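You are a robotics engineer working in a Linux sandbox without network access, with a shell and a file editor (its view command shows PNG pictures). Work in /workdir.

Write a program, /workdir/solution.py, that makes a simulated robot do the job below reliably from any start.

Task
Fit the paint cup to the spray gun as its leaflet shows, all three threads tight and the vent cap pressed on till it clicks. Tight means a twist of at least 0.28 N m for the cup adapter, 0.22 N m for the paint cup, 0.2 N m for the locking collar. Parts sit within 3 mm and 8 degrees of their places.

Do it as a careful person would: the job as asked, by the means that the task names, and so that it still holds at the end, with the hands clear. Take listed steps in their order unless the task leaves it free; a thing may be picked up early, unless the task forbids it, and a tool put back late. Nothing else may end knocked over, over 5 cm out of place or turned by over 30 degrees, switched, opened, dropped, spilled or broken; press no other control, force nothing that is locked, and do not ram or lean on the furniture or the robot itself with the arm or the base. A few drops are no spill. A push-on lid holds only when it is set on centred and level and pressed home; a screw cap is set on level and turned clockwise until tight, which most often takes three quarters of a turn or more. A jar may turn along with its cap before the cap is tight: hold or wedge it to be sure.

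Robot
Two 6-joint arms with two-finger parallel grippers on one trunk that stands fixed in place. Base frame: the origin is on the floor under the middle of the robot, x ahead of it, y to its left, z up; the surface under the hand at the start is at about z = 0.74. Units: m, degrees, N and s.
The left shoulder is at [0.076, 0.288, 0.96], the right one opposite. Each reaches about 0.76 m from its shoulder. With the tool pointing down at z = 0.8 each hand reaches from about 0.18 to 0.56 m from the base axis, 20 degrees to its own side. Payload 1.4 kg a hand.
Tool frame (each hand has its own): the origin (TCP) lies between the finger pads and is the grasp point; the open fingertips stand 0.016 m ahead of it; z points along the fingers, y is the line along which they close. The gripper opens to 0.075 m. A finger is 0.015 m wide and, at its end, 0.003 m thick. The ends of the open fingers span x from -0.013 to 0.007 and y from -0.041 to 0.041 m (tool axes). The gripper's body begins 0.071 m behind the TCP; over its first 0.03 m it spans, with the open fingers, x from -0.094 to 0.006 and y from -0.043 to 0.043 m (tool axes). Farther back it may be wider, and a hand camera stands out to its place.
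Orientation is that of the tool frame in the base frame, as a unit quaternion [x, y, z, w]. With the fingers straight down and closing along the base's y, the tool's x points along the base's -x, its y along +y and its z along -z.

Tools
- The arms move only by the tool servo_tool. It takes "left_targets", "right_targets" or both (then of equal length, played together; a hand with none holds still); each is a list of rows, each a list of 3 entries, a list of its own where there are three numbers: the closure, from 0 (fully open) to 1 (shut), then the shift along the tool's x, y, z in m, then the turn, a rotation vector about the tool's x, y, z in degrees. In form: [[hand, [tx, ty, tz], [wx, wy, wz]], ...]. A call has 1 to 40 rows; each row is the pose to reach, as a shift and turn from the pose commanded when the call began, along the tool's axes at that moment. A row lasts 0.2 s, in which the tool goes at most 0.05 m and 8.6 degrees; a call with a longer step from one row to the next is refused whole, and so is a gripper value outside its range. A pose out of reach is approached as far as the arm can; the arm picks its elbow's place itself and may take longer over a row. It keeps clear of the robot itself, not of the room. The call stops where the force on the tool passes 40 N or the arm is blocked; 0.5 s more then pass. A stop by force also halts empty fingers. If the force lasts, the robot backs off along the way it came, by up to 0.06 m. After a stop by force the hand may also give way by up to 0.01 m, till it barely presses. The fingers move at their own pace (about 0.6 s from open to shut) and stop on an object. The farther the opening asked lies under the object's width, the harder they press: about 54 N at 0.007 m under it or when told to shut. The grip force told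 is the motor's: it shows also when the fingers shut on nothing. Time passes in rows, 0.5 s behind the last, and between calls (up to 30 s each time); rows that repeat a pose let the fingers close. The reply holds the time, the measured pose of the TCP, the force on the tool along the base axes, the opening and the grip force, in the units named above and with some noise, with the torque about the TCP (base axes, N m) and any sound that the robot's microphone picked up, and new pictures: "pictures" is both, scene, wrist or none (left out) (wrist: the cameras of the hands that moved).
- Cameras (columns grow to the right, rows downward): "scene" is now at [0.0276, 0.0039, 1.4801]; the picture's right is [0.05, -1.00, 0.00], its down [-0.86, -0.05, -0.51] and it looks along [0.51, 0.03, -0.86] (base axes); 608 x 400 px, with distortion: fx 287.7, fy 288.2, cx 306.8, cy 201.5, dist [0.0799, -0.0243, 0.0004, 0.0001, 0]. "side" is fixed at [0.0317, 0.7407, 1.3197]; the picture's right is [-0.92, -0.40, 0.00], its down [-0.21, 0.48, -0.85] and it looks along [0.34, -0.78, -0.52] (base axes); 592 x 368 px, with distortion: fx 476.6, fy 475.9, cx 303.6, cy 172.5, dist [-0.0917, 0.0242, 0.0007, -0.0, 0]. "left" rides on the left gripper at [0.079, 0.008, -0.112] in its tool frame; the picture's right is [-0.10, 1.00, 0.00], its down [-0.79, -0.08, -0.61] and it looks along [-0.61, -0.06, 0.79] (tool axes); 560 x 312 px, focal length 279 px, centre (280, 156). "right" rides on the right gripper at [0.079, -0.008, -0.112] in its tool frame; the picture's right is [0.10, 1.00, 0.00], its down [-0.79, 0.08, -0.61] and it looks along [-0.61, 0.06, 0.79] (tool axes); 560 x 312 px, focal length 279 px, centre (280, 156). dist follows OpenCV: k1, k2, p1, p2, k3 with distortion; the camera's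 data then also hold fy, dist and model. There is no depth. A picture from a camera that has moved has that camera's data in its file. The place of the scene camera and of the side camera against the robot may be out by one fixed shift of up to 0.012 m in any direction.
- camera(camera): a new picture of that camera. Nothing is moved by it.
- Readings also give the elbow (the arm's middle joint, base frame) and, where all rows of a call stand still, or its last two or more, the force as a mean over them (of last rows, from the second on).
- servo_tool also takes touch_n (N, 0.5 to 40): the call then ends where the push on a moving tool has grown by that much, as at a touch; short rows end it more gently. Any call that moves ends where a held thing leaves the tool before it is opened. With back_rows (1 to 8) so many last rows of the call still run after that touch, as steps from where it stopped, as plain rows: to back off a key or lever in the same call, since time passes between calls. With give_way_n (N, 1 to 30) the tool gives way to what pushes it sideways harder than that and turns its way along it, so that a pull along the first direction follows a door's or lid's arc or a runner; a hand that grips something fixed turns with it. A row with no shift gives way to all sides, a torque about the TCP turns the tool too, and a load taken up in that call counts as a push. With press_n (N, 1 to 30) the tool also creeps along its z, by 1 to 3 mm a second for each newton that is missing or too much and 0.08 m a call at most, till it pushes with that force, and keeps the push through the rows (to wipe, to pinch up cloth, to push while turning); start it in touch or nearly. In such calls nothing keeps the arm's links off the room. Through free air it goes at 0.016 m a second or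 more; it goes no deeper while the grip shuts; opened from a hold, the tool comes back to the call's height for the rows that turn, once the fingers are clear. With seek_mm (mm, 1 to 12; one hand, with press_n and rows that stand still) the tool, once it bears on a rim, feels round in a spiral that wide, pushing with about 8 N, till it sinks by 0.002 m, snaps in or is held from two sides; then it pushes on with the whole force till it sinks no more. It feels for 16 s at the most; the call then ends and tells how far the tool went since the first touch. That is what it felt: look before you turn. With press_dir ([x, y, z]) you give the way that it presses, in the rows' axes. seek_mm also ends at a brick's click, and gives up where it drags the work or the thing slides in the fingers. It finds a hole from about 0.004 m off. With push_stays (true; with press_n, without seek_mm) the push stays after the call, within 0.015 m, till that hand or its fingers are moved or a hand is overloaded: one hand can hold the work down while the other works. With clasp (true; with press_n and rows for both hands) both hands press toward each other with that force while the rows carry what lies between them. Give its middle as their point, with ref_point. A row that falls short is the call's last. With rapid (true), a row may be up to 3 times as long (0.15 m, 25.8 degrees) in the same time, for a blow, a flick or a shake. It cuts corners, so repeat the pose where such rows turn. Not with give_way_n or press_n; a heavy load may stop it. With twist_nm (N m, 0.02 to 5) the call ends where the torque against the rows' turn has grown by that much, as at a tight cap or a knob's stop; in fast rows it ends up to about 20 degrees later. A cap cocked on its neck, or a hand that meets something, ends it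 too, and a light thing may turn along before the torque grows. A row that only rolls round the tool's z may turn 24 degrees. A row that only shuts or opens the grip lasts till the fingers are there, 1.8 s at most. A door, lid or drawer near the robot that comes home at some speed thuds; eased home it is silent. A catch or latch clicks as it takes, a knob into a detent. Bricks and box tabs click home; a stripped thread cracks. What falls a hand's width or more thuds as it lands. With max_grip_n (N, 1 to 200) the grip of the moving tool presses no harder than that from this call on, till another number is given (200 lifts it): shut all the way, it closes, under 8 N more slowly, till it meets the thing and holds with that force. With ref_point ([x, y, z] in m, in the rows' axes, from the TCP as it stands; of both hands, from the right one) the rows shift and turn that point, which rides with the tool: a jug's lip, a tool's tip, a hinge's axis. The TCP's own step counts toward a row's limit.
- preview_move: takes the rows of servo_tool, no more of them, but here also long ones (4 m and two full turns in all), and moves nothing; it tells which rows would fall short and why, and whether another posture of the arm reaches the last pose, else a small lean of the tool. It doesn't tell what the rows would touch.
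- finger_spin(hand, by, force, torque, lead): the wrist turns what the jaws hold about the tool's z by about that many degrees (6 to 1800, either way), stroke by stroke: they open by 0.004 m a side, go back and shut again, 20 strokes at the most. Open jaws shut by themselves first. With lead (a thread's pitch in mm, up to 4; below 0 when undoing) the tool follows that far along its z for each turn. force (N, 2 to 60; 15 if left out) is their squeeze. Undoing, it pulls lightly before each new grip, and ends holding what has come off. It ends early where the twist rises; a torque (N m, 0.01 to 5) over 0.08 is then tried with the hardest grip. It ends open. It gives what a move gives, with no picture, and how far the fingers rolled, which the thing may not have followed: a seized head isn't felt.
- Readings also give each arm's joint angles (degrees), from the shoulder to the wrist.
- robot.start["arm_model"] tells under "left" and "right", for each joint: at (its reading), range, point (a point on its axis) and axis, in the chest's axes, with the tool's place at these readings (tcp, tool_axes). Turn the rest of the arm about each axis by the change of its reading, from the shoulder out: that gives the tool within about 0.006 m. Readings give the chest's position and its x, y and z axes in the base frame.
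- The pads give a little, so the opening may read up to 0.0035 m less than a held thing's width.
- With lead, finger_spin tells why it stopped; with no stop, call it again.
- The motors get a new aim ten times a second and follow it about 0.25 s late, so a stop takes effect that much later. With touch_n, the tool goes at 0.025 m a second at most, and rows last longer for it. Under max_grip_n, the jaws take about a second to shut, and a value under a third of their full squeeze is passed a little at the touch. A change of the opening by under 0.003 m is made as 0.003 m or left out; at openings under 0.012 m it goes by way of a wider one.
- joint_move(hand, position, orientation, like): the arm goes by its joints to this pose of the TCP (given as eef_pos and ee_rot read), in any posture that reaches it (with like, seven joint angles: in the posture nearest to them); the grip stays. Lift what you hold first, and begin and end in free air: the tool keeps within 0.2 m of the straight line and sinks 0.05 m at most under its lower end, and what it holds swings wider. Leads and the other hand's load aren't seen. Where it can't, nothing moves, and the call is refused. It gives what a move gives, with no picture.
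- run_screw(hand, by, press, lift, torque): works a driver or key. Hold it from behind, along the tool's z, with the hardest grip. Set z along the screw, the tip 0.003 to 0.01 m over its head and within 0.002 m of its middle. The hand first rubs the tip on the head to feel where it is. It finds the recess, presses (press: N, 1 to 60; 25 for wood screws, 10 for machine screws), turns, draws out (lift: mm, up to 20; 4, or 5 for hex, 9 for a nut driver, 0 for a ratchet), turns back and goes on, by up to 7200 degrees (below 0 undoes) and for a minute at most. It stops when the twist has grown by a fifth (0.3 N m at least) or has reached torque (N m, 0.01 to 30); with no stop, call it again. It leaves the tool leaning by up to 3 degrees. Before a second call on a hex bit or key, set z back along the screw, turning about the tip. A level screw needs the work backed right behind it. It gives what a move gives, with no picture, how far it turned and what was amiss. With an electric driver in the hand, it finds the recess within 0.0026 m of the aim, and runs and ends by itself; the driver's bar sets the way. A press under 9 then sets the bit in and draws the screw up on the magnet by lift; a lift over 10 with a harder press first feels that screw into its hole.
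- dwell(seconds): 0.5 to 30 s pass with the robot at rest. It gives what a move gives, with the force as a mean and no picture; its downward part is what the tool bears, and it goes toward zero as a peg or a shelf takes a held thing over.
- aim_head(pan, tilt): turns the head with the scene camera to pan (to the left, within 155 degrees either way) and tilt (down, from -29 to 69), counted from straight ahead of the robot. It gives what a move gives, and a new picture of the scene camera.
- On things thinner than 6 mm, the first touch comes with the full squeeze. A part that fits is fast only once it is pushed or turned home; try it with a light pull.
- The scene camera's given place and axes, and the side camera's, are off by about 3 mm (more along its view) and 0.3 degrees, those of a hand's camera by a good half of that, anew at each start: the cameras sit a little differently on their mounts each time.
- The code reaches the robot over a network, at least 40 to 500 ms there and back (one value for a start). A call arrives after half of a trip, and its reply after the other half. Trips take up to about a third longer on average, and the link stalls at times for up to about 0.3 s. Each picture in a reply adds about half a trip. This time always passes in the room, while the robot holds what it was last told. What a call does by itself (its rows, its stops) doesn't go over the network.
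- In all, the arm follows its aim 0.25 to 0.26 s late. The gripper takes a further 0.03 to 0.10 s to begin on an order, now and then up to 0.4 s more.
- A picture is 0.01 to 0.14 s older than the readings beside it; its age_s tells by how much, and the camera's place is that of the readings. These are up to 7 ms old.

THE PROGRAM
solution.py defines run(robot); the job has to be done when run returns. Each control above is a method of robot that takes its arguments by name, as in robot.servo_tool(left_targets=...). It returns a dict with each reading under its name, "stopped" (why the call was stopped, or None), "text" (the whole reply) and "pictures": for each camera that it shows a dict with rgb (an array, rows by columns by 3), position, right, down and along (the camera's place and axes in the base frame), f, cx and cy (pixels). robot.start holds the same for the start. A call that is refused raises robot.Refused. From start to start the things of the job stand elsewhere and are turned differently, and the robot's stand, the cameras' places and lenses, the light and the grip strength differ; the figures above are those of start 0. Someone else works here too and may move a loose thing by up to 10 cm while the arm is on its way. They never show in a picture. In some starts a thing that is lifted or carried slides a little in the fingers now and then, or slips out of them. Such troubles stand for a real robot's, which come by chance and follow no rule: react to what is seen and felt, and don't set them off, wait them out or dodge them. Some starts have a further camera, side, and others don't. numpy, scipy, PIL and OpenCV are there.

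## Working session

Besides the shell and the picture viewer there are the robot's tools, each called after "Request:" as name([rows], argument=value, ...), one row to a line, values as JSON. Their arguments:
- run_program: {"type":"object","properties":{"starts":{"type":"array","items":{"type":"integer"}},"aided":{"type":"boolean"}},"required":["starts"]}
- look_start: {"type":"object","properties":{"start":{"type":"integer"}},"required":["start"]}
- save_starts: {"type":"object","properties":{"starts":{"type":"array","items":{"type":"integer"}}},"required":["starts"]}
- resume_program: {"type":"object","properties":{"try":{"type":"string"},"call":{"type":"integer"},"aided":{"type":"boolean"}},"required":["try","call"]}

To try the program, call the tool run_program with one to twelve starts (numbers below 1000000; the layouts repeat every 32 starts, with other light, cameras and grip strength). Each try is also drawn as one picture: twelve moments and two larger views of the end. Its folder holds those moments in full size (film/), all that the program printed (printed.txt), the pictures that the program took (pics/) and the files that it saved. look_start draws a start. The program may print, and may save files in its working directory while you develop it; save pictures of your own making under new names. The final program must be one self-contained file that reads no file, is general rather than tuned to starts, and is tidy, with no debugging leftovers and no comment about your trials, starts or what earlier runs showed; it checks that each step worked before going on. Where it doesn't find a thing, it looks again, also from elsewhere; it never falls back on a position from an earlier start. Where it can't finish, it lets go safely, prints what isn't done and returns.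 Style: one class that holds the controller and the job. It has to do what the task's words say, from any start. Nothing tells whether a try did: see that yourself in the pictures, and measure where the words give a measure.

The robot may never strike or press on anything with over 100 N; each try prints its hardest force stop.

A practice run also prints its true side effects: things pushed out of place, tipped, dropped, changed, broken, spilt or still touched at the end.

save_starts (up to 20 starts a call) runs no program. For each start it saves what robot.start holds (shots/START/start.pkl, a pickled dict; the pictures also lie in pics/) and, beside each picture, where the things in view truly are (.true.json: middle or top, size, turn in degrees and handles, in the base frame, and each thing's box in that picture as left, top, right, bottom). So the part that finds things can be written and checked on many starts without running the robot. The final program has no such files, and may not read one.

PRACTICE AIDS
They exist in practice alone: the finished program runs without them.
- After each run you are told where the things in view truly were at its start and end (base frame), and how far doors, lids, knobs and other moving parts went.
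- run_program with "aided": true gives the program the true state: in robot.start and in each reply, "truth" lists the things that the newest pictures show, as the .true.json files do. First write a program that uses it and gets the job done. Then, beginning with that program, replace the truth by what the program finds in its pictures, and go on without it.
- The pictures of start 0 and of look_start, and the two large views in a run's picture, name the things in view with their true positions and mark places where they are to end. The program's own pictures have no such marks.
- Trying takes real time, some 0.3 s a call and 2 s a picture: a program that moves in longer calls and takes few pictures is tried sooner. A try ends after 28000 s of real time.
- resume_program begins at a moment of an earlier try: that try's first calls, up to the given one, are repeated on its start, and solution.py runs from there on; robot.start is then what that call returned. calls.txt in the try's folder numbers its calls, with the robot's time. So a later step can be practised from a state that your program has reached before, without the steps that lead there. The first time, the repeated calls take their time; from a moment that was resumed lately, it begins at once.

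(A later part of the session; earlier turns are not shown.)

Request:
run_program(starts=[412,413,414,415,416,417,418,419,420,421,422,423])

```text
start 412: the program ran to its end; ended at 811 s after 337 calls; force stops 1, the hardest at 40 N; side effects: none; picture: runs/029_start412/film.png
truly, at the start (base frame, m): sealing ring middle [0.341, 0.311, 0.75], turned 169.0 degrees; plug filter middle [0.513, 0.332, 0.761], turned 28.0 degrees; cup liner middle [0.419, -0.014, 0.771], turned -91.0 degrees; paint strainer middle [0.591, -0.061, 0.757], turned 153.0 degrees; cup lid middle [0.349, -0.268, 0.763], turned -144.0 degrees; cup adapter middle [0.455, 0.317, 0.762], turned 67.0 degrees; paint cup middle [0.66, -0.154, 0.766], turned 89.0 degrees; locking collar middle [0.585, -0.308, 0.767], turned 6.0 degrees; vent cap middle [0.519, -0.223, 0.756], turned -119.0 degrees; gun parts board middle [0.477, 0.003, 0.791], turned -90.0 degrees; spray gun middle [0.497, -0.014, 0.817], turned -90.0 degrees; spray gun leaflet middle [0.776, 0.08, 0.873], turned -87.0 degrees
truly, at the end (base frame, m): sealing ring middle [0.452, -0.016, 0.753], turned 22.0 degrees; plug filter middle [0.515, 0.332, 0.761], turned 28.0 degrees; cup liner middle [0.418, -0.014, 0.771], turned -94.0 degrees; paint strainer middle [0.592, -0.061, 0.757], turned 153.0 degrees; cup lid middle [0.349, -0.268, 0.763], turned -144.0 degrees; cup adapter middle [0.457, 0.317, 0.762], turned 67.0 degrees; paint cup middle [0.66, -0.154, 0.766], turned 89.0 degrees; locking collar middle [0.585, -0.309, 0.767], turned 6.0 degrees; vent cap middle [0.519, -0.223, 0.756], turned -119.0 degrees; spray gun middle [0.499, -0.014, 0.817], turned -90.0 degrees; gun parts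 board middle [0.479, 0.003, 0.791], turned -90.0 degrees
Setback: the fingers missed the sealing ring.
Setback: the fingers missed the sealing ring.
Setback: the fingers missed the sealing ring.
Setback: the fingers missed the sealing ring.
Setback: the sealing ring cannot be watched in this grip.
Setback: neither hand can get at the sealing ring.
Setback: neither hand can get at the sealing ring.
Setback: neither hand can get at the sealing ring.
Setback: neither hand can get at the sealing ring.
Setback: neither hand can get at the sealing ring.
Setback: neither hand can get at the sealing ring.
Setback: neither hand can get at the sealing ring.
Setback: neither hand can get at the sealing ring.
Setback: neither hand can get at the sealing ring.
Setback: the sealing ring could not be fitted.
Not done: sealing ring, cup adapter, plug filter, paint cup, cup liner, paint strainer, cup lid, locking collar, vent cap.

start 413: the program ran to its end; ended at 1839 s after 1099 calls; force stops 0; side effects: none; picture: runs/029_start413/film.png
truly, at the start (base frame, m): sealing ring middle [0.45, -0.149, 0.753], turned 51.0 degrees; plug filter middle [0.366, 0.082, 0.761], turned 113.0 degrees; cup liner middle [0.384, -0.01, 0.771], turned 35.0 degrees; paint strainer middle [0.407, -0.21, 0.757], turned -23.0 degrees; cup lid middle [0.593, -0.028, 0.763], turned -21.0 degrees; cup adapter middle [0.356, 0.153, 0.762], turned 66.0 degrees; paint cup middle [0.672, 0.287, 0.766], turned 95.0 degrees; locking collar middle [0.476, -0.331, 0.767], turned -166.0 degrees; vent cap middle [0.551, -0.344, 0.756], turned -113.0 degrees; spray gun middle [0.497, -0.014, 0.817], turned -90.0 degrees; gun parts board middle [0.477, 0.003, 0.791], turned -90.0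 degrees; case cover middle [0.642, 0.293, 0.518], turned -90.0 degrees
truly, at the end (base frame, m): sealing ring middle [0.497, 0.003, 0.867], turned -1.0 degrees; plug filter middle [0.497, 0.003, 0.897], turned 111.0 degrees; cup liner middle [0.497, 0.003, 0.933], turned -79.0 degrees; paint strainer middle [0.498, 0.003, 0.955], turned 27.0 degrees; cup lid middle [0.498, 0.003, 0.972], turned -58.0 degrees; cup adapter middle [0.497, 0.003, 0.884], turned -2.0 degrees; paint cup middle [0.497, 0.003, 0.916], turned -3.0 degrees; locking collar middle [0.497, 0.003, 0.954], turned -145.0 degrees; vent cap middle [0.498, 0.003, 0.986], turned -60.0 degrees; spray gun middle [0.497, -0.014, 0.817], turned -90.0 degrees; gun parts board middle [0.477, 0.003, 0.791], turned -90.0 degrees
Setback: the sealing ring is no longer where it was.
The sealing ring is fitted.
The cup adapter is fitted.
The plug filter is fitted.
The paint cup is fitted.
Setback: the cup liner slipped out of the fingers.
The cup liner is fitted.
The paint strainer is fitted.
The cup lid is fitted.
The locking collar is fitted.
The vent cap is fitted.

start 414: the program ran to its end; ended at 1497 s after 931 calls; force stops 0; side effects: none; picture: runs/029_start414/film.png
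truly, at the start (base frame, m): sealing ring middle [0.274, 0.231, 0.753], turned -34.0 degrees; plug filter middle [0.52, 0.362, 0.752], turned 78.0 degrees; cup liner middle [0.28, 0.433, 0.771], turned 117.0 degrees; paint strainer middle [0.52, -0.193, 0.754], turned -43.0 degrees; cup lid middle [0.263, -0.121, 0.763], turned 112.0 degrees; cup adapter middle [0.36, 0.412, 0.762], turned 142.0 degrees; paint cup middle [0.486, 0.231, 0.78], turned 106.0 degrees; locking collar middle [0.492, -0.055, 0.767], turned -38.0 degrees; vent cap middle [0.456, -0.131, 0.756], turned -156.0 degrees; spray gun middle [0.397, 0.086, 0.817], turned -90.0 degrees; gun parts board middle [0.377, 0.103, 0.791], turned -90.0 degrees
truly, at the end (base frame, m): sealing ring middle [0.397, 0.103, 0.867], turned -57.0 degrees; plug filter middle [0.398, 0.103, 0.897], turned 54.0 degrees; cup liner middle [0.398, 0.104, 0.933], turned 137.0 degrees; paint strainer middle [0.398, 0.104, 0.955], turned 7.0 degrees; cup lid middle [0.398, 0.104, 0.972], turned 143.0 degrees; cup adapter middle [0.397, 0.104, 0.884], turned 125.0 degrees; paint cup middle [0.397, 0.104, 0.916], turned 31.0 degrees; locking collar middle [0.397, 0.104, 0.954], turned -69.0 degrees; vent cap middle [0.398, 0.104, 0.986], turned -96.0 degrees; spray gun middle [0.397, 0.086, 0.817], turned -90.0 degrees; gun parts board middle [0.377, 0.103, 0.791], turned -90.0 degrees
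The sealing ring is fitted.
The cup adapter is fitted.
The plug filter is fitted.
The paint cup is fitted.
The cup liner is fitted.
The paint strainer is fitted.
The cup lid is fitted.
The locking collar is fitted.
The vent cap is fitted.

start 415: the program ran to its end; ended at 1949 s after 1083 calls; force stops 0; side effects: none; picture: runs/029_start415/film.png
truly, at the start (base frame, m): sealing ring middle [0.404, -0.059, 0.753], turned 110.0 degrees; plug filter middle [0.27, 0.397, 0.761], turned -17.0 degrees; cup liner middle [0.422, 0.23, 0.771], turned 73.0 degrees; paint strainer middle [0.278, -0.024, 0.757], turned -7.0 degrees; cup lid middle [0.342, -0.264, 0.763], turned -147.0 degrees; cup adapter middle [0.355, -0.067, 0.762], turned -101.0 degrees; paint cup middle [0.489, 0.076, 0.78], turned 131.0 degrees; locking collar middle [0.284, 0.145, 0.767], turned -8.0 degrees; vent cap middle [0.478, -0.022, 0.756], turned 162.0 degrees; spray gun middle [0.397, 0.036, 0.817], turned -90.0 degrees; gun parts board middle [0.377, 0.053, 0.791], turned -90.0 degrees; spray gun leaflet middle [0.65, 0.07, 0.873], turned -93.0 degrees
truly, at the end (base frame, m): plug filter middle [0.396, 0.054, 0.897], turned -165.0 degrees; cup liner middle [0.397, 0.054, 0.933], turned 74.0 degrees; paint strainer middle [0.397, 0.054, 0.955], turned 19.0 degrees; cup lid middle [0.397, 0.054, 0.972], turned -153.0 degrees; cup adapter middle [0.397, 0.054, 0.884], turned -18.0 degrees; paint cup middle [0.397, 0.054, 0.916], turned 104.0 degrees; locking collar middle [0.397, 0.054, 0.954], turned 73.0 degrees; vent cap middle [0.397, 0.054, 0.986], turned -119.0 degrees; spray gun middle [0.397, 0.037, 0.817], turned -90.0 degrees; gun parts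 board middle [0.376, 0.054, 0.791], turned -90.0 degrees
The sealing ring is fitted.
Setback: the cup adapter slipped out of the fingers.
The cup adapter is fitted.
The plug filter is fitted.
The paint cup is fitted.
The cup liner is fitted.
The paint strainer is fitted.
Setback: the cup lid slipped out of the fingers.
The cup lid is fitted.
The locking collar is fitted.
The vent cap is fitted.

start 416: the program ran to its end; ended at 1539 s after 964 calls; force stops 0; side effects: none; picture: runs/029_start416/film.png
truly, at the start (base frame, m): sealing ring middle [0.29, 0.251, 0.749], turned 40.0 degrees; plug filter middle [0.33, 0.12, 0.761], turned -85.0 degrees; cup liner middle [0.452, 0.273, 0.771], turned -126.0 degrees; paint strainer middle [0.389, -0.105, 0.757], turned -171.0 degrees; cup lid middle [0.539, -0.361, 0.763], turned 162.0 degrees; cup adapter middle [0.538, 0.262, 0.762], turned 148.0 degrees; paint cup middle [0.542, 0.11, 0.78], turned 45.0 degrees; locking collar middle [0.377, -0.265, 0.767], turned 24.0 degrees; vent cap middle [0.568, -0.122, 0.751], turned -69.0 degrees; spray gun middle [0.447, -0.064, 0.817], turned -90.0 degrees; gun parts board middle [0.427, -0.047, 0.791], turned -90.0 degrees; spray gun leaflet middle [0.698, -0.136, 0.873], turned -88.0 degrees
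truly, at the end (base frame, m): sealing ring middle [0.448, -0.047, 0.867], turned -69.0 degrees; plug filter middle [0.448, -0.047, 0.897], turned -69.0 degrees; cup liner middle [0.448, -0.047, 0.933], turned -156.0 degrees; paint strainer middle [0.448, -0.047, 0.955], turned 160.0 degrees; cup lid middle [0.448, -0.046, 0.972], turned -97.0 degrees; cup adapter middle [0.447, -0.047, 0.884], turned 121.0 degrees; paint cup middle [0.447, -0.047, 0.916], turned 4.0 degrees; locking collar middle [0.447, -0.047, 0.954], turned 64.0 degrees; vent cap middle [0.448, -0.046, 0.987], turned -44.0 degrees; spray gun middle [0.447, -0.064, 0.817], turned -90.0 degrees; gun parts board middle [0.427, -0.047, 0.791], turned -90.0 degrees
The sealing ring is fitted.
The cup adapter is fitted.
The plug filter is fitted.
The paint cup is fitted.
The cup liner is fitted.
The paint strainer is fitted.
The cup lid is fitted.
The locking collar is fitted.
The vent cap is fitted.

start 417: the program ran to its end; ended at 1663 s after 1025 calls; force stops 0; side effects: none; picture: runs/029_start417/film.png
truly, at the start (base frame, m): sealing ring middle [0.263, 0.432, 0.753], turned 138.0 degrees; plug filter middle [0.359, 0.331, 0.761], turned 92.0 degrees; cup liner middle [0.263, 0.188, 0.771], turned -17.0 degrees; paint strainer middle [0.199, 0.045, 0.757], turned -104.0 degrees; cup lid middle [0.456, -0.005, 0.763], turned -117.0 degrees; cup adapter middle [0.452, 0.252, 0.762], turned -100.0 degrees; paint cup middle [0.42, 0.095, 0.78], turned 102.0 degrees; locking collar middle [0.224, -0.17, 0.767], turned 104.0 degrees; vent cap middle [0.225, -0.101, 0.756], turned 51.0 degrees; spray gun middle [0.347, 0.086, 0.817], turned -90.0 degrees;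 gun parts board middle [0.327, 0.103, 0.791], turned -90.0 degrees; spray gun leaflet middle [0.616, 0.115, 0.873], turned -92.0 degrees
truly, at the end (base frame, m): sealing ring middle [0.348, 0.104, 0.867], turned 138.0 degrees; plug filter middle [0.347, 0.104, 0.897], turned 48.0 degrees; cup liner middle [0.348, 0.104, 0.933], turned -108.0 degrees; paint strainer middle [0.348, 0.104, 0.955], turned 149.0 degrees; cup lid middle [0.348, 0.103, 0.972], turned 160.0 degrees; cup adapter middle [0.347, 0.104, 0.884], turned 123.0 degrees; paint cup middle [0.347, 0.104, 0.916], turned 37.0 degrees; locking collar middle [0.347, 0.104, 0.954], turned -145.0 degrees; vent cap middle [0.348, 0.103, 0.986], turned 163.0 degrees; spray gun middle [0.347, 0.086, 0.817], turned -90.0 degrees; gun parts board middle [0.327, 0.103, 0.791], turned -90.0 degrees; spray gun leaflet middle [0.616, 0.115, 0.873], turned -92.0 degrees
The sealing ring is fitted.
The cup adapter is fitted.
The plug filter is fitted.
The paint cup is fitted.
Setback: the cup liner slipped out of the fingers.
The cup liner is fitted.
The paint strainer is fitted.
The cup lid is fitted.
The locking collar is fitted.
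The vent cap is fitted.

start 418: the program ran to its end; ended at 1742 s after 1030 calls; force stops 0; side effects: none; picture: runs/029_start418/film.png
truly, at the start (base frame, m): sealing ring middle [0.357, 0.273, 0.753], turned 18.0 degrees; plug filter middle [0.499, 0.339, 0.761], turned 82.0 degrees; cup liner middle [0.594, 0.331, 0.771], turned 71.0 degrees; paint strainer middle [0.473, -0.201, 0.757], turned 81.0 degrees; cup lid middle [0.386, -0.224, 0.763], turned 142.0 degrees; cup adapter middle [0.368, 0.223, 0.762], turned 124.0 degrees; paint cup middle [0.638, -0.116, 0.766], turned 68.0 degrees; locking collar middle [0.387, 0.072, 0.767], turned 169.0 degrees; vent cap middle [0.476, -0.278, 0.756], turned 17.0 degrees; spray gun middle [0.497, 0.036, 0.817], turned -90.0 degrees; gun parts board middle [0.477, 0.053, 0.791], turned -90.0 degrees
truly, at the end (base frame, m): sealing ring middle [0.497, 0.054, 0.867], turned 47.0 degrees; plug filter middle [0.497, 0.053, 0.897], turned 32.0 degrees; cup liner middle [0.497, 0.053, 0.933], turned 71.0 degrees; paint strainer middle [0.498, 0.054, 0.955], turned 129.0 degrees; cup lid middle [0.498, 0.054, 0.972], turned -171.0 degrees; cup adapter middle [0.497, 0.054, 0.884], turned 127.0 degrees; paint cup middle [0.497, 0.054, 0.916], turned 160.0 degrees; locking collar middle [0.497, 0.054, 0.954], turned 118.0 degrees; vent cap middle [0.498, 0.054, 0.986], turned 37.0 degrees; spray gun middle [0.497, 0.036, 0.817], turned -90.0 degrees; gun parts board middle [0.477, 0.053, 0.791], turned -90.0 degrees
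The sealing ring is fitted.
The cup adapter is fitted.
The plug filter is fitted.
The paint cup is fitted.
The cup liner is fitted.
The paint strainer is fitted.
The cup lid is fitted.
The locking collar is fitted.
The vent cap is fitted.

start 419: the program ran to its end; ended at 1776 s after 1125 calls; force stops 0; side effects: none; picture: runs/029_start419/film.png
truly, at the start (base frame, m): sealing ring middle [0.239, 0.325, 0.749], turned 122.0 degrees; plug filter middle [0.426, 0.158, 0.761], turned -108.0 degrees; cup liner middle [0.233, 0.004, 0.768], turned -36.0 degrees; paint strainer middle [0.255, 0.154, 0.757], turned -26.0 degrees; cup lid middle [0.287, -0.133, 0.763], turned -23.0 degrees; cup adapter middle [0.495, 0.083, 0.762], turned 120.0 degrees; paint cup middle [0.396, 0.308, 0.78], turned -81.0 degrees; locking collar middle [0.503, -0.041, 0.767], turned -77.0 degrees; vent cap middle [0.378, -0.266, 0.756], turned -34.0 degrees; spray gun middle [0.397, -0.014, 0.817], turned -90.0 degrees; gun parts board middle [0.377, 0.003, 0.791], turned -90.0 degrees
truly, at the end (base frame, m): sealing ring middle [0.397, 0.003, 0.867], turned -170.0 degrees; plug filter middle [0.397, 0.003, 0.897], turned -60.0 degrees; cup liner middle [0.397, 0.004, 0.933], turned 54.0 degrees; paint strainer middle [0.398, 0.003, 0.955], turned 36.0 degrees; cup lid middle [0.398, 0.003, 0.972], turned 16.0 degrees; cup adapter middle [0.397, 0.003, 0.884], turned 57.0 degrees; paint cup middle [0.397, 0.003, 0.916], turned 161.0 degrees; locking collar middle [0.397, 0.003, 0.954], turned -128.0 degrees; vent cap middle [0.398, 0.003, 0.987], turned 28.0 degrees; spray gun middle [0.397, -0.014, 0.817], turned -90.0 degrees; gun parts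 board middle [0.377, 0.003, 0.791], turned -90.0 degrees
The sealing ring is fitted.
The cup adapter is fitted.
Setback: the plug filter slipped out of the fingers.
The plug filter is fitted.
The paint cup is fitted.
The cup liner is fitted.
The paint strainer is fitted.
The cup lid is fitted.
The locking collar is fitted.
The vent cap is fitted.

start 420: the program ran to its end; ended at 1676 s after 986 calls; force stops 0; side effects: none; picture: runs/029_start420/film.png
truly, at the start (base frame, m): sealing ring middle [0.463, 0.169, 0.753], turned -56.0 degrees; plug filter middle [0.289, 0.086, 0.761], turned 178.0 degrees; cup liner middle [0.337, 0.351, 0.771], turned 131.0 degrees; paint strainer middle [0.499, -0.193, 0.757], turned -7.0 degrees; cup lid middle [0.33, -0.093, 0.763], turned 57.0 degrees; cup adapter middle [0.395, 0.147, 0.762], turned 95.0 degrees; paint cup middle [0.251, 0.025, 0.78], turned -136.0 degrees; locking collar middle [0.496, -0.101, 0.767], turned -81.0 degrees; vent cap middle [0.46, -0.274, 0.756], turned 125.0 degrees; spray gun middle [0.397, 0.036, 0.817], turned -90.0 degrees; gun parts board middle [0.377, 0.053, 0.791], turned -90.0 degrees; spray gun leaflet middle [0.661, 0.047, 0.873], turned -91.0 degrees
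truly, at the end (base frame, m): sealing ring middle [0.397, 0.053, 0.867], turned -55.0 degrees; plug filter middle [0.397, 0.053, 0.897], turned 71.0 degrees; cup liner middle [0.397, 0.053, 0.933], turned 86.0 degrees; paint strainer middle [0.397, 0.053, 0.955], turned -26.0 degrees; cup lid middle [0.398, 0.054, 0.972], turned 47.0 degrees; cup adapter middle [0.397, 0.053, 0.884], turned 95.0 degrees; paint cup middle [0.397, 0.053, 0.916], turned -43.0 degrees; locking collar middle [0.397, 0.053, 0.954], turned -36.0 degrees; vent cap middle [0.398, 0.054, 0.986], turned -165.0 degrees; spray gun middle [0.397, 0.036, 0.817], turned -90.0 degrees; gun parts board middle [0.377, 0.053, 0.791], turned -90.0 degrees
The sealing ring is fitted.
The cup adapter is fitted.
The plug filter is fitted.
The paint cup is fitted.
The cup liner is fitted.
The paint strainer is fitted.
The cup lid is fitted.
The locking collar is fitted.
The vent cap is fitted.

start 421: the program ran to its end; ended at 1749 s after 1056 calls; force stops 0; side effects: none; picture: runs/029_start421/film.png
truly, at the start (base frame, m): sealing ring middle [0.463, 0.211, 0.753], turned -108.0 degrees; plug filter middle [0.523, 0.427, 0.761], turned -97.0 degrees; cup liner middle [0.467, 0.47, 0.767], turned -146.0 degrees; paint strainer middle [0.567, -0.257, 0.754], turned 16.0 degrees; cup lid middle [0.58, -0.029, 0.763], turned 118.0 degrees; cup adapter middle [0.424, 0.357, 0.762], turned 100.0 degrees; paint cup middle [0.647, 0.068, 0.767], turned -147.0 degrees; locking collar middle [0.417, 0.062, 0.767], turned -149.0 degrees; vent cap middle [0.425, -0.098, 0.756], turned 2.0 degrees; spray gun middle [0.497, 0.086, 0.817], turned -90.0 degrees; gun parts board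 middle [0.477, 0.103, 0.791], turned -90.0 degrees
truly, at the end (base frame, m): sealing ring middle [0.497, 0.103, 0.867], turned -109.0 degrees; plug filter middle [0.497, 0.103, 0.897], turned -72.0 degrees; cup liner middle [0.498, 0.103, 0.933], turned 82.0 degrees; paint strainer middle [0.498, 0.103, 0.955], turned 144.0 degrees; cup lid middle [0.498, 0.104, 0.972], turned 116.0 degrees; cup adapter middle [0.497, 0.103, 0.884], turned 90.0 degrees; paint cup middle [0.497, 0.104, 0.916], turned -31.0 degrees; locking collar middle [0.497, 0.104, 0.954], turned 151.0 degrees; vent cap middle [0.498, 0.104, 0.986], turned -48.0 degrees; spray gun middle [0.497, 0.086, 0.817], turned -90.0 degrees; gun parts board middle [0.477, 0.103, 0.791], turned -90.0 degrees
The sealing ring is fitted.
The cup adapter is fitted.
The plug filter is fitted.
Setback: the fingers missed the paint cup.
The paint cup is fitted.
The cup liner is fitted.
The paint strainer is fitted.
The cup lid is fitted.
The locking collar is fitted.
The vent cap is fitted.

start 422: the program ran to its end; ended at 1581 s after 1017 calls; force stops 0; side effects: none; picture: runs/029_start422/film.png
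truly, at the start (base frame, m): sealing ring middle [0.347, -0.101, 0.753], turned 87.0 degrees; plug filter middle [0.385, 0.361, 0.752], turned -25.0 degrees; cup liner middle [0.376, 0.162, 0.771], turned 106.0 degrees; paint strainer middle [0.24, 0.119, 0.755], turned -30.0 degrees; cup lid middle [0.277, -0.359, 0.759], turned -16.0 degrees; cup adapter middle [0.283, 0.209, 0.762], turned -64.0 degrees; paint cup middle [0.273, 0.338, 0.78], turned -145.0 degrees; locking collar middle [0.298, -0.031, 0.767], turned 78.0 degrees; vent cap middle [0.496, -0.219, 0.756], turned -108.0 degrees; spray gun middle [0.397, -0.014, 0.817], turned -90.0 degrees; gun parts board middle [0.377, 0.003, 0.791], turned -90.0 degrees
truly, at the end (base frame, m): sealing ring middle [0.398, 0.004, 0.867], turned 85.0 degrees; plug filter middle [0.398, 0.004, 0.897], turned -18.0 degrees; cup liner middle [0.398, 0.004, 0.933], turned 63.0 degrees; paint strainer middle [0.398, 0.004, 0.955], turned -152.0 degrees; cup lid middle [0.398, 0.004, 0.972], turned 110.0 degrees; cup adapter middle [0.397, 0.004, 0.884], turned -98.0 degrees; paint cup middle [0.397, 0.004, 0.916], turned 111.0 degrees; locking collar middle [0.397, 0.004, 0.954], turned 81.0 degrees; vent cap middle [0.398, 0.004, 0.986], turned -68.0 degrees; spray gun middle [0.397, -0.014, 0.817], turned -90.0 degrees; gun parts board middle [0.377, 0.003, 0.791], turned -90.0 degrees
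The sealing ring is fitted.
The cup adapter is fitted.
The plug filter is fitted.
The paint cup is fitted.
The cup liner is fitted.
The paint strainer is fitted.
The cup lid is fitted.
The locking collar is fitted.
The vent cap is fitted.

start 423: the program ran to its end; ended at 1808 s after 1037 calls; force stops 0; side effects: none; picture: runs/029_start423/film.png
truly, at the start (base frame, m): sealing ring middle [0.266, 0.097, 0.753], turned 39.0 degrees; plug filter middle [0.393, 0.398, 0.761], turned -128.0 degrees; cup liner middle [0.399, 0.259, 0.771], turned -40.0 degrees; paint strainer middle [0.505, -0.284, 0.757], turned -115.0 degrees; cup lid middle [0.272, -0.28, 0.763], turned -104.0 degrees; cup adapter middle [0.315, 0.029, 0.762], turned 78.0 degrees; paint cup middle [0.562, 0.188, 0.765], turned -98.0 degrees; locking collar middle [0.424, -0.098, 0.767], turned -105.0 degrees; vent cap middle [0.432, -0.333, 0.747], turned -81.0 degrees; spray gun middle [0.397, 0.036, 0.817], turned -90.0 degrees; gun parts board middle [0.377, 0.053, 0.791], turned -90.0 degrees
truly, at the end (base frame, m): sealing ring middle [0.398, 0.054, 0.867], turned 59.0 degrees; plug filter middle [0.397, 0.053, 0.897], turned 173.0 degrees; cup liner middle [0.398, 0.054, 0.933], turned -66.0 degrees; paint strainer middle [0.398, 0.054, 0.955], turned -157.0 degrees; cup lid middle [0.397, 0.054, 0.972], turned -122.0 degrees; cup adapter middle [0.397, 0.054, 0.884], turned 119.0 degrees; paint cup middle [0.397, 0.054, 0.916], turned 148.0 degrees; locking collar middle [0.397, 0.054, 0.954], turned -45.0 degrees; vent cap middle [0.397, 0.054, 0.986], turned -102.0 degrees; spray gun middle [0.397, 0.036, 0.817], turned -90.0 degrees; gun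 parts board middle [0.377, 0.053, 0.791], turned -90.0 degrees
The sealing ring is fitted.
The cup adapter is fitted.
The plug filter is fitted.
The paint cup is fitted.
The cup liner is fitted.
The paint strainer is fitted.
The cup lid is fitted.
The locking collar is fitted.
The vent cap is fitted.
```

View /workdir/runs/029_start412/film.png

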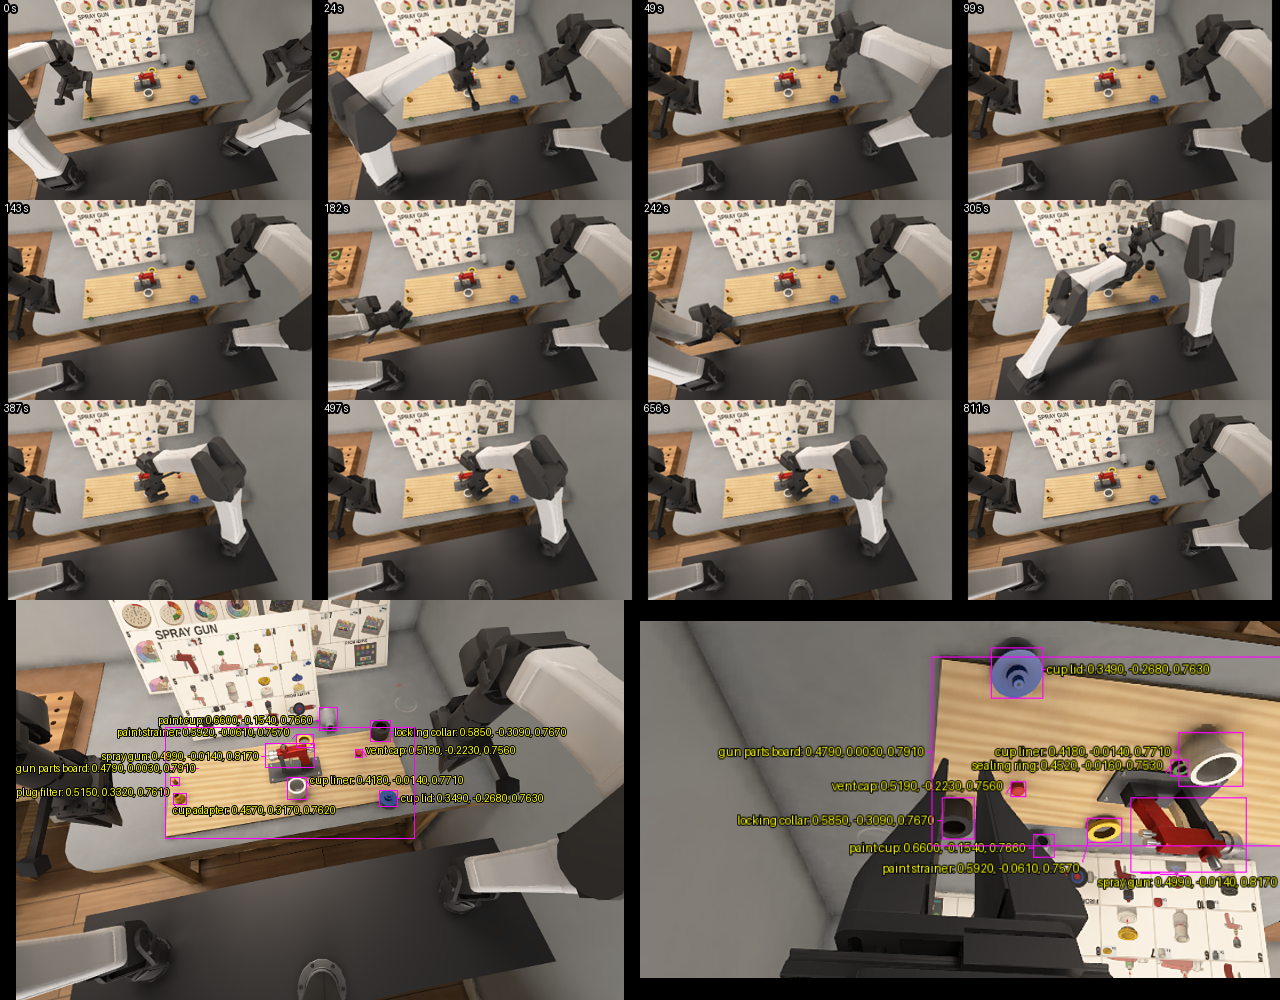

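```bash
cd /workdir && ls runs/029_start412 && ls runs/029_start412/pics | wc -l && head -c 6000 runs/029_start412/calls.txt
```

```text
calls.txt
film
film.png
pics
printed.txt
solution.py
168
1 0.1 s preview_move
2 2.7 s servo_tool
3 2.8 s preview_move
4 5.3 s servo_tool
5 5.4 s preview_move
6 7.4 s servo_tool
7 8.2 s servo_tool
8 8.3 s preview_move
9 11.5 s servo_tool
10 12.3 s servo_tool
11 12.4 s preview_move
12 16.4 s servo_tool
13 17.1 s servo_tool
14 17.3 s preview_move
15 20.0 s servo_tool
16 20.8 s servo_tool
17 20.9 s preview_move
18 23.9 s servo_tool
19 24.7 s servo_tool
20 24.8 s preview_move
21 27.6 s servo_tool
22 28.4 s servo_tool
23 28.5 s preview_move
24 31.1 s servo_tool
25 31.9 s servo_tool
26 32.0 s preview_move
27 34.3 s servo_tool
28 35.1 s servo_tool
29 35.2 s preview_move
30 37.2 s servo_tool
31 37.3 s preview_move
32 39.3 s servo_tool
33 40.1 s servo_tool
34 40.2 s preview_move
35 43.4 s servo_tool
36 44.1 s servo_tool
37 44.3 s preview_move
38 48.2 s servo_tool
39 49.0 s servo_tool
40 49.2 s preview_move
41 51.9 s servo_tool
42 52.7 s servo_tool
43 52.9 s preview_move
44 55.8 s servo_tool
45 56.6 s servo_tool
46 56.7 s preview_move
47 59.5 s servo_tool
48 60.3 s servo_tool
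49 60.4 s preview_move
50 63.0 s servo_tool
51 63.8 s servo_tool
52 63.9 s preview_move
53 66.3 s servo_tool
54 67.0 s servo_tool
55 67.2 s preview_move
56 69.2 s servo_tool
57 99.2 s preview_move
58 102.8 s servo_tool
59 103.6 s servo_tool
60 103.7 s preview_move
61 106.5 s servo_tool
62 107.3 s servo_tool
63 126.1 s preview_move
64 129.9 s servo_tool
65 130.0 s preview_move
66 132.2 s servo_tool
67 133.0 s servo_tool
68 133.1 s preview_move
69 136.7 s servo_tool
70 137.4 s servo_tool
71 139.4 s preview_move
72 142.9 s servo_tool
73 143.1 s preview_move
74 148.7 s servo_tool
75 149.5 s servo_tool
76 150.9 s servo_tool
77 151.9 s servo_tool
78 153.1 s servo_tool
79 154.4 s servo_tool
80 156.6 s servo_tool
81 158.1 s servo_tool
82 159.3 s servo_tool
83 160.7 s servo_tool
84 160.8 s preview_move
85 166.6 s servo_tool
86 166.7 s preview_move
87 169.2 s servo_tool
88 170.0 s servo_tool
89 170.2 s preview_move
90 173.8 s servo_tool
91 174.5 s servo_tool
92 177.1 s preview_move
93 181.8 s servo_tool
94 182.6 s servo_tool
95 184.1 s servo_tool
96 185.1 s servo_tool
97 186.3 s servo_tool
98 187.7 s servo_tool
99 189.4 s servo_tool
100 190.4 s servo_tool
101 191.6 s servo_tool
102 191.7 s preview_move
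103 193.8 s servo_tool
104 194.6 s servo_tool
105 194.7 s preview_move
106 198.3 s servo_tool
107 199.1 s servo_tool
108 201.7 s preview_move
109 204.3 s servo_tool
110 204.5 s preview_move
111 209.8 s servo_tool
112 210.6 s servo_tool
113 212.1 s servo_tool
114 213.0 s servo_tool
115 215.0 s servo_tool
116 216.0 s servo_tool
117 217.2 s servo_tool
118 217.3 s preview_move
119 222.7 s servo_tool
120 222.8 s preview_move
121 225.2 s servo_tool
122 225.9 s servo_tool
123 226.1 s preview_move
124 229.7 s servo_tool
125 230.4 s servo_tool
126 232.8 s preview_move
127 235.3 s servo_tool
128 236.1 s servo_tool
129 237.6 s servo_tool
130 238.6 s servo_tool
131 239.7 s servo_tool
132 241.1 s servo_tool
133 241.9 s servo_tool
134 243.8 s servo_tool
135 244.8 s servo_tool
136 246.0 s servo_tool
137 246.1 s preview_move
138 248.3 s servo_tool
139 249.1 s servo_tool
140 249.2 s preview_move
141 252.8 s servo_tool
142 253.6 s servo_tool
143 256.0 s preview_move
144 259.8 s servo_tool
145 260.5 s servo_tool
146 262.0 s servo_tool
147 263.0 s servo_tool
148 264.5 s servo_tool
149 265.5 s servo_tool
150 266.7 s servo_tool
151 267.5 s servo_tool
152 267.8 s preview_move
153 273.8 s servo_tool
154 274.6 s servo_tool
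155 275.7 s servo_tool
156 276.1 s preview_move
157 280.3 s servo_tool
158 281.1 s servo_tool
159 281.6 s preview_move
160 285.7 s servo_tool
161 286.5 s servo_tool
162 287.4 s servo_tool
163 289.7 s servo_tool
164 291.1 s servo_tool
165 292.6 s servo_tool
166 294.0 s servo_tool
167 295.4 s servo_tool
168 296.8 s servo_tool
169 297.6 s servo_tool
170 297.9 s preview_move
171 301.3 s servo_tool
172 302.0 s servo_tool
173 303.2 s servo_tool
174 304.2 s servo_tool
175 305.4 s servo_tool
176 305.5 s preview_move
177 309.1 s servo_tool
178 309.3 s preview_move
179 313.1 s servo_tool
180 315.6 s dwell
181 316.4 s servo_tool
182 316.6 s preview_move
183 320.3 s servo_tool
184 321.1 s servo_tool
185 322.6 s preview_move
186 326.0 s servo_tool
187 326.1 s preview_move
188 329.3 s servo_tool
189 330.1 s servo_tool
190 330.2 s preview_move
191 333.2 s servo_tool
192 334.0 s servo_tool
193 334.5 s preview_move
194 336.5 s servo_tool
195 337.2 s servo_tool
196 337.4 s preview_move
197 340.0 s servo_tool
198 340.8 s servo_tool
199 341.0 s preview_move
200 344.4 s servo_tool
201 345.2 s servo_tool
202 350.7 s preview_move
203 352.9 s servo_tool
204 353.6 s servo_tool
205 353.9 s preview_move
206 358.4 s servo_tool
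207 359.2 s servo_tool
208 387.2 s preview_move
209 391.6 s servo_tool
210 391.7 s preview_move
211 394.9 s servo_tool
212 395.6 s servo_tool
213 395.8 s preview_move
214 399.2 s servo_tool
215 400.0 s servo_tool
216 401.4 s preview_move
217 405.0 s servo_tool
218 405.1 s preview_move
219 408.4 s servo_tool
220 409.1 s servo_tool
221 409.3 s preview_move
222 413.7 s servo_tool
223 414.5 s servo_tool
224 441.4 s preview_move
225 446.0 s servo_tool
226 446.1 s preview_move
227 449.3 s servo_tool
228 450.0 s servo_tool
229 450.2 s preview_move
230 453.6 s servo_tool
231 454.4 s servo_tool
232 455.9 s preview_move
233 459.4 s servo_tool
234 459.6 s preview_move
235 462.8 s servo_tool
236 463.5 s servo_tool
237 463.7 s preview_move
238 468.1 s servo_tool
239 468.8 s servo_tool
240 497.2 s preview_move
241 502.0 s servo_tool
242 502.1 s preview_move
243 505.3 s servo_tool
244 506.1 s servo_tool
245 506.2 s preview_move
246 509.6 s servo_tool
247 510.4 s servo_tool
248 511.9 s preview_move
249 515.5 s servo_tool
250 515.7 s preview_move
251 518.8 s servo_tool
252 519.6 s servo_tool
253 519.8 s preview_move
254 524.3 s servo_tool
255 525.1 s servo_tool
256 552.1 s preview_move
257 556.6 s servo_tool
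258 556.8 s preview_move
259 559.9 s servo_tool
260 560.7 s servo_tool
261 560.9 s preview_move
262 564.2 s servo_t
```

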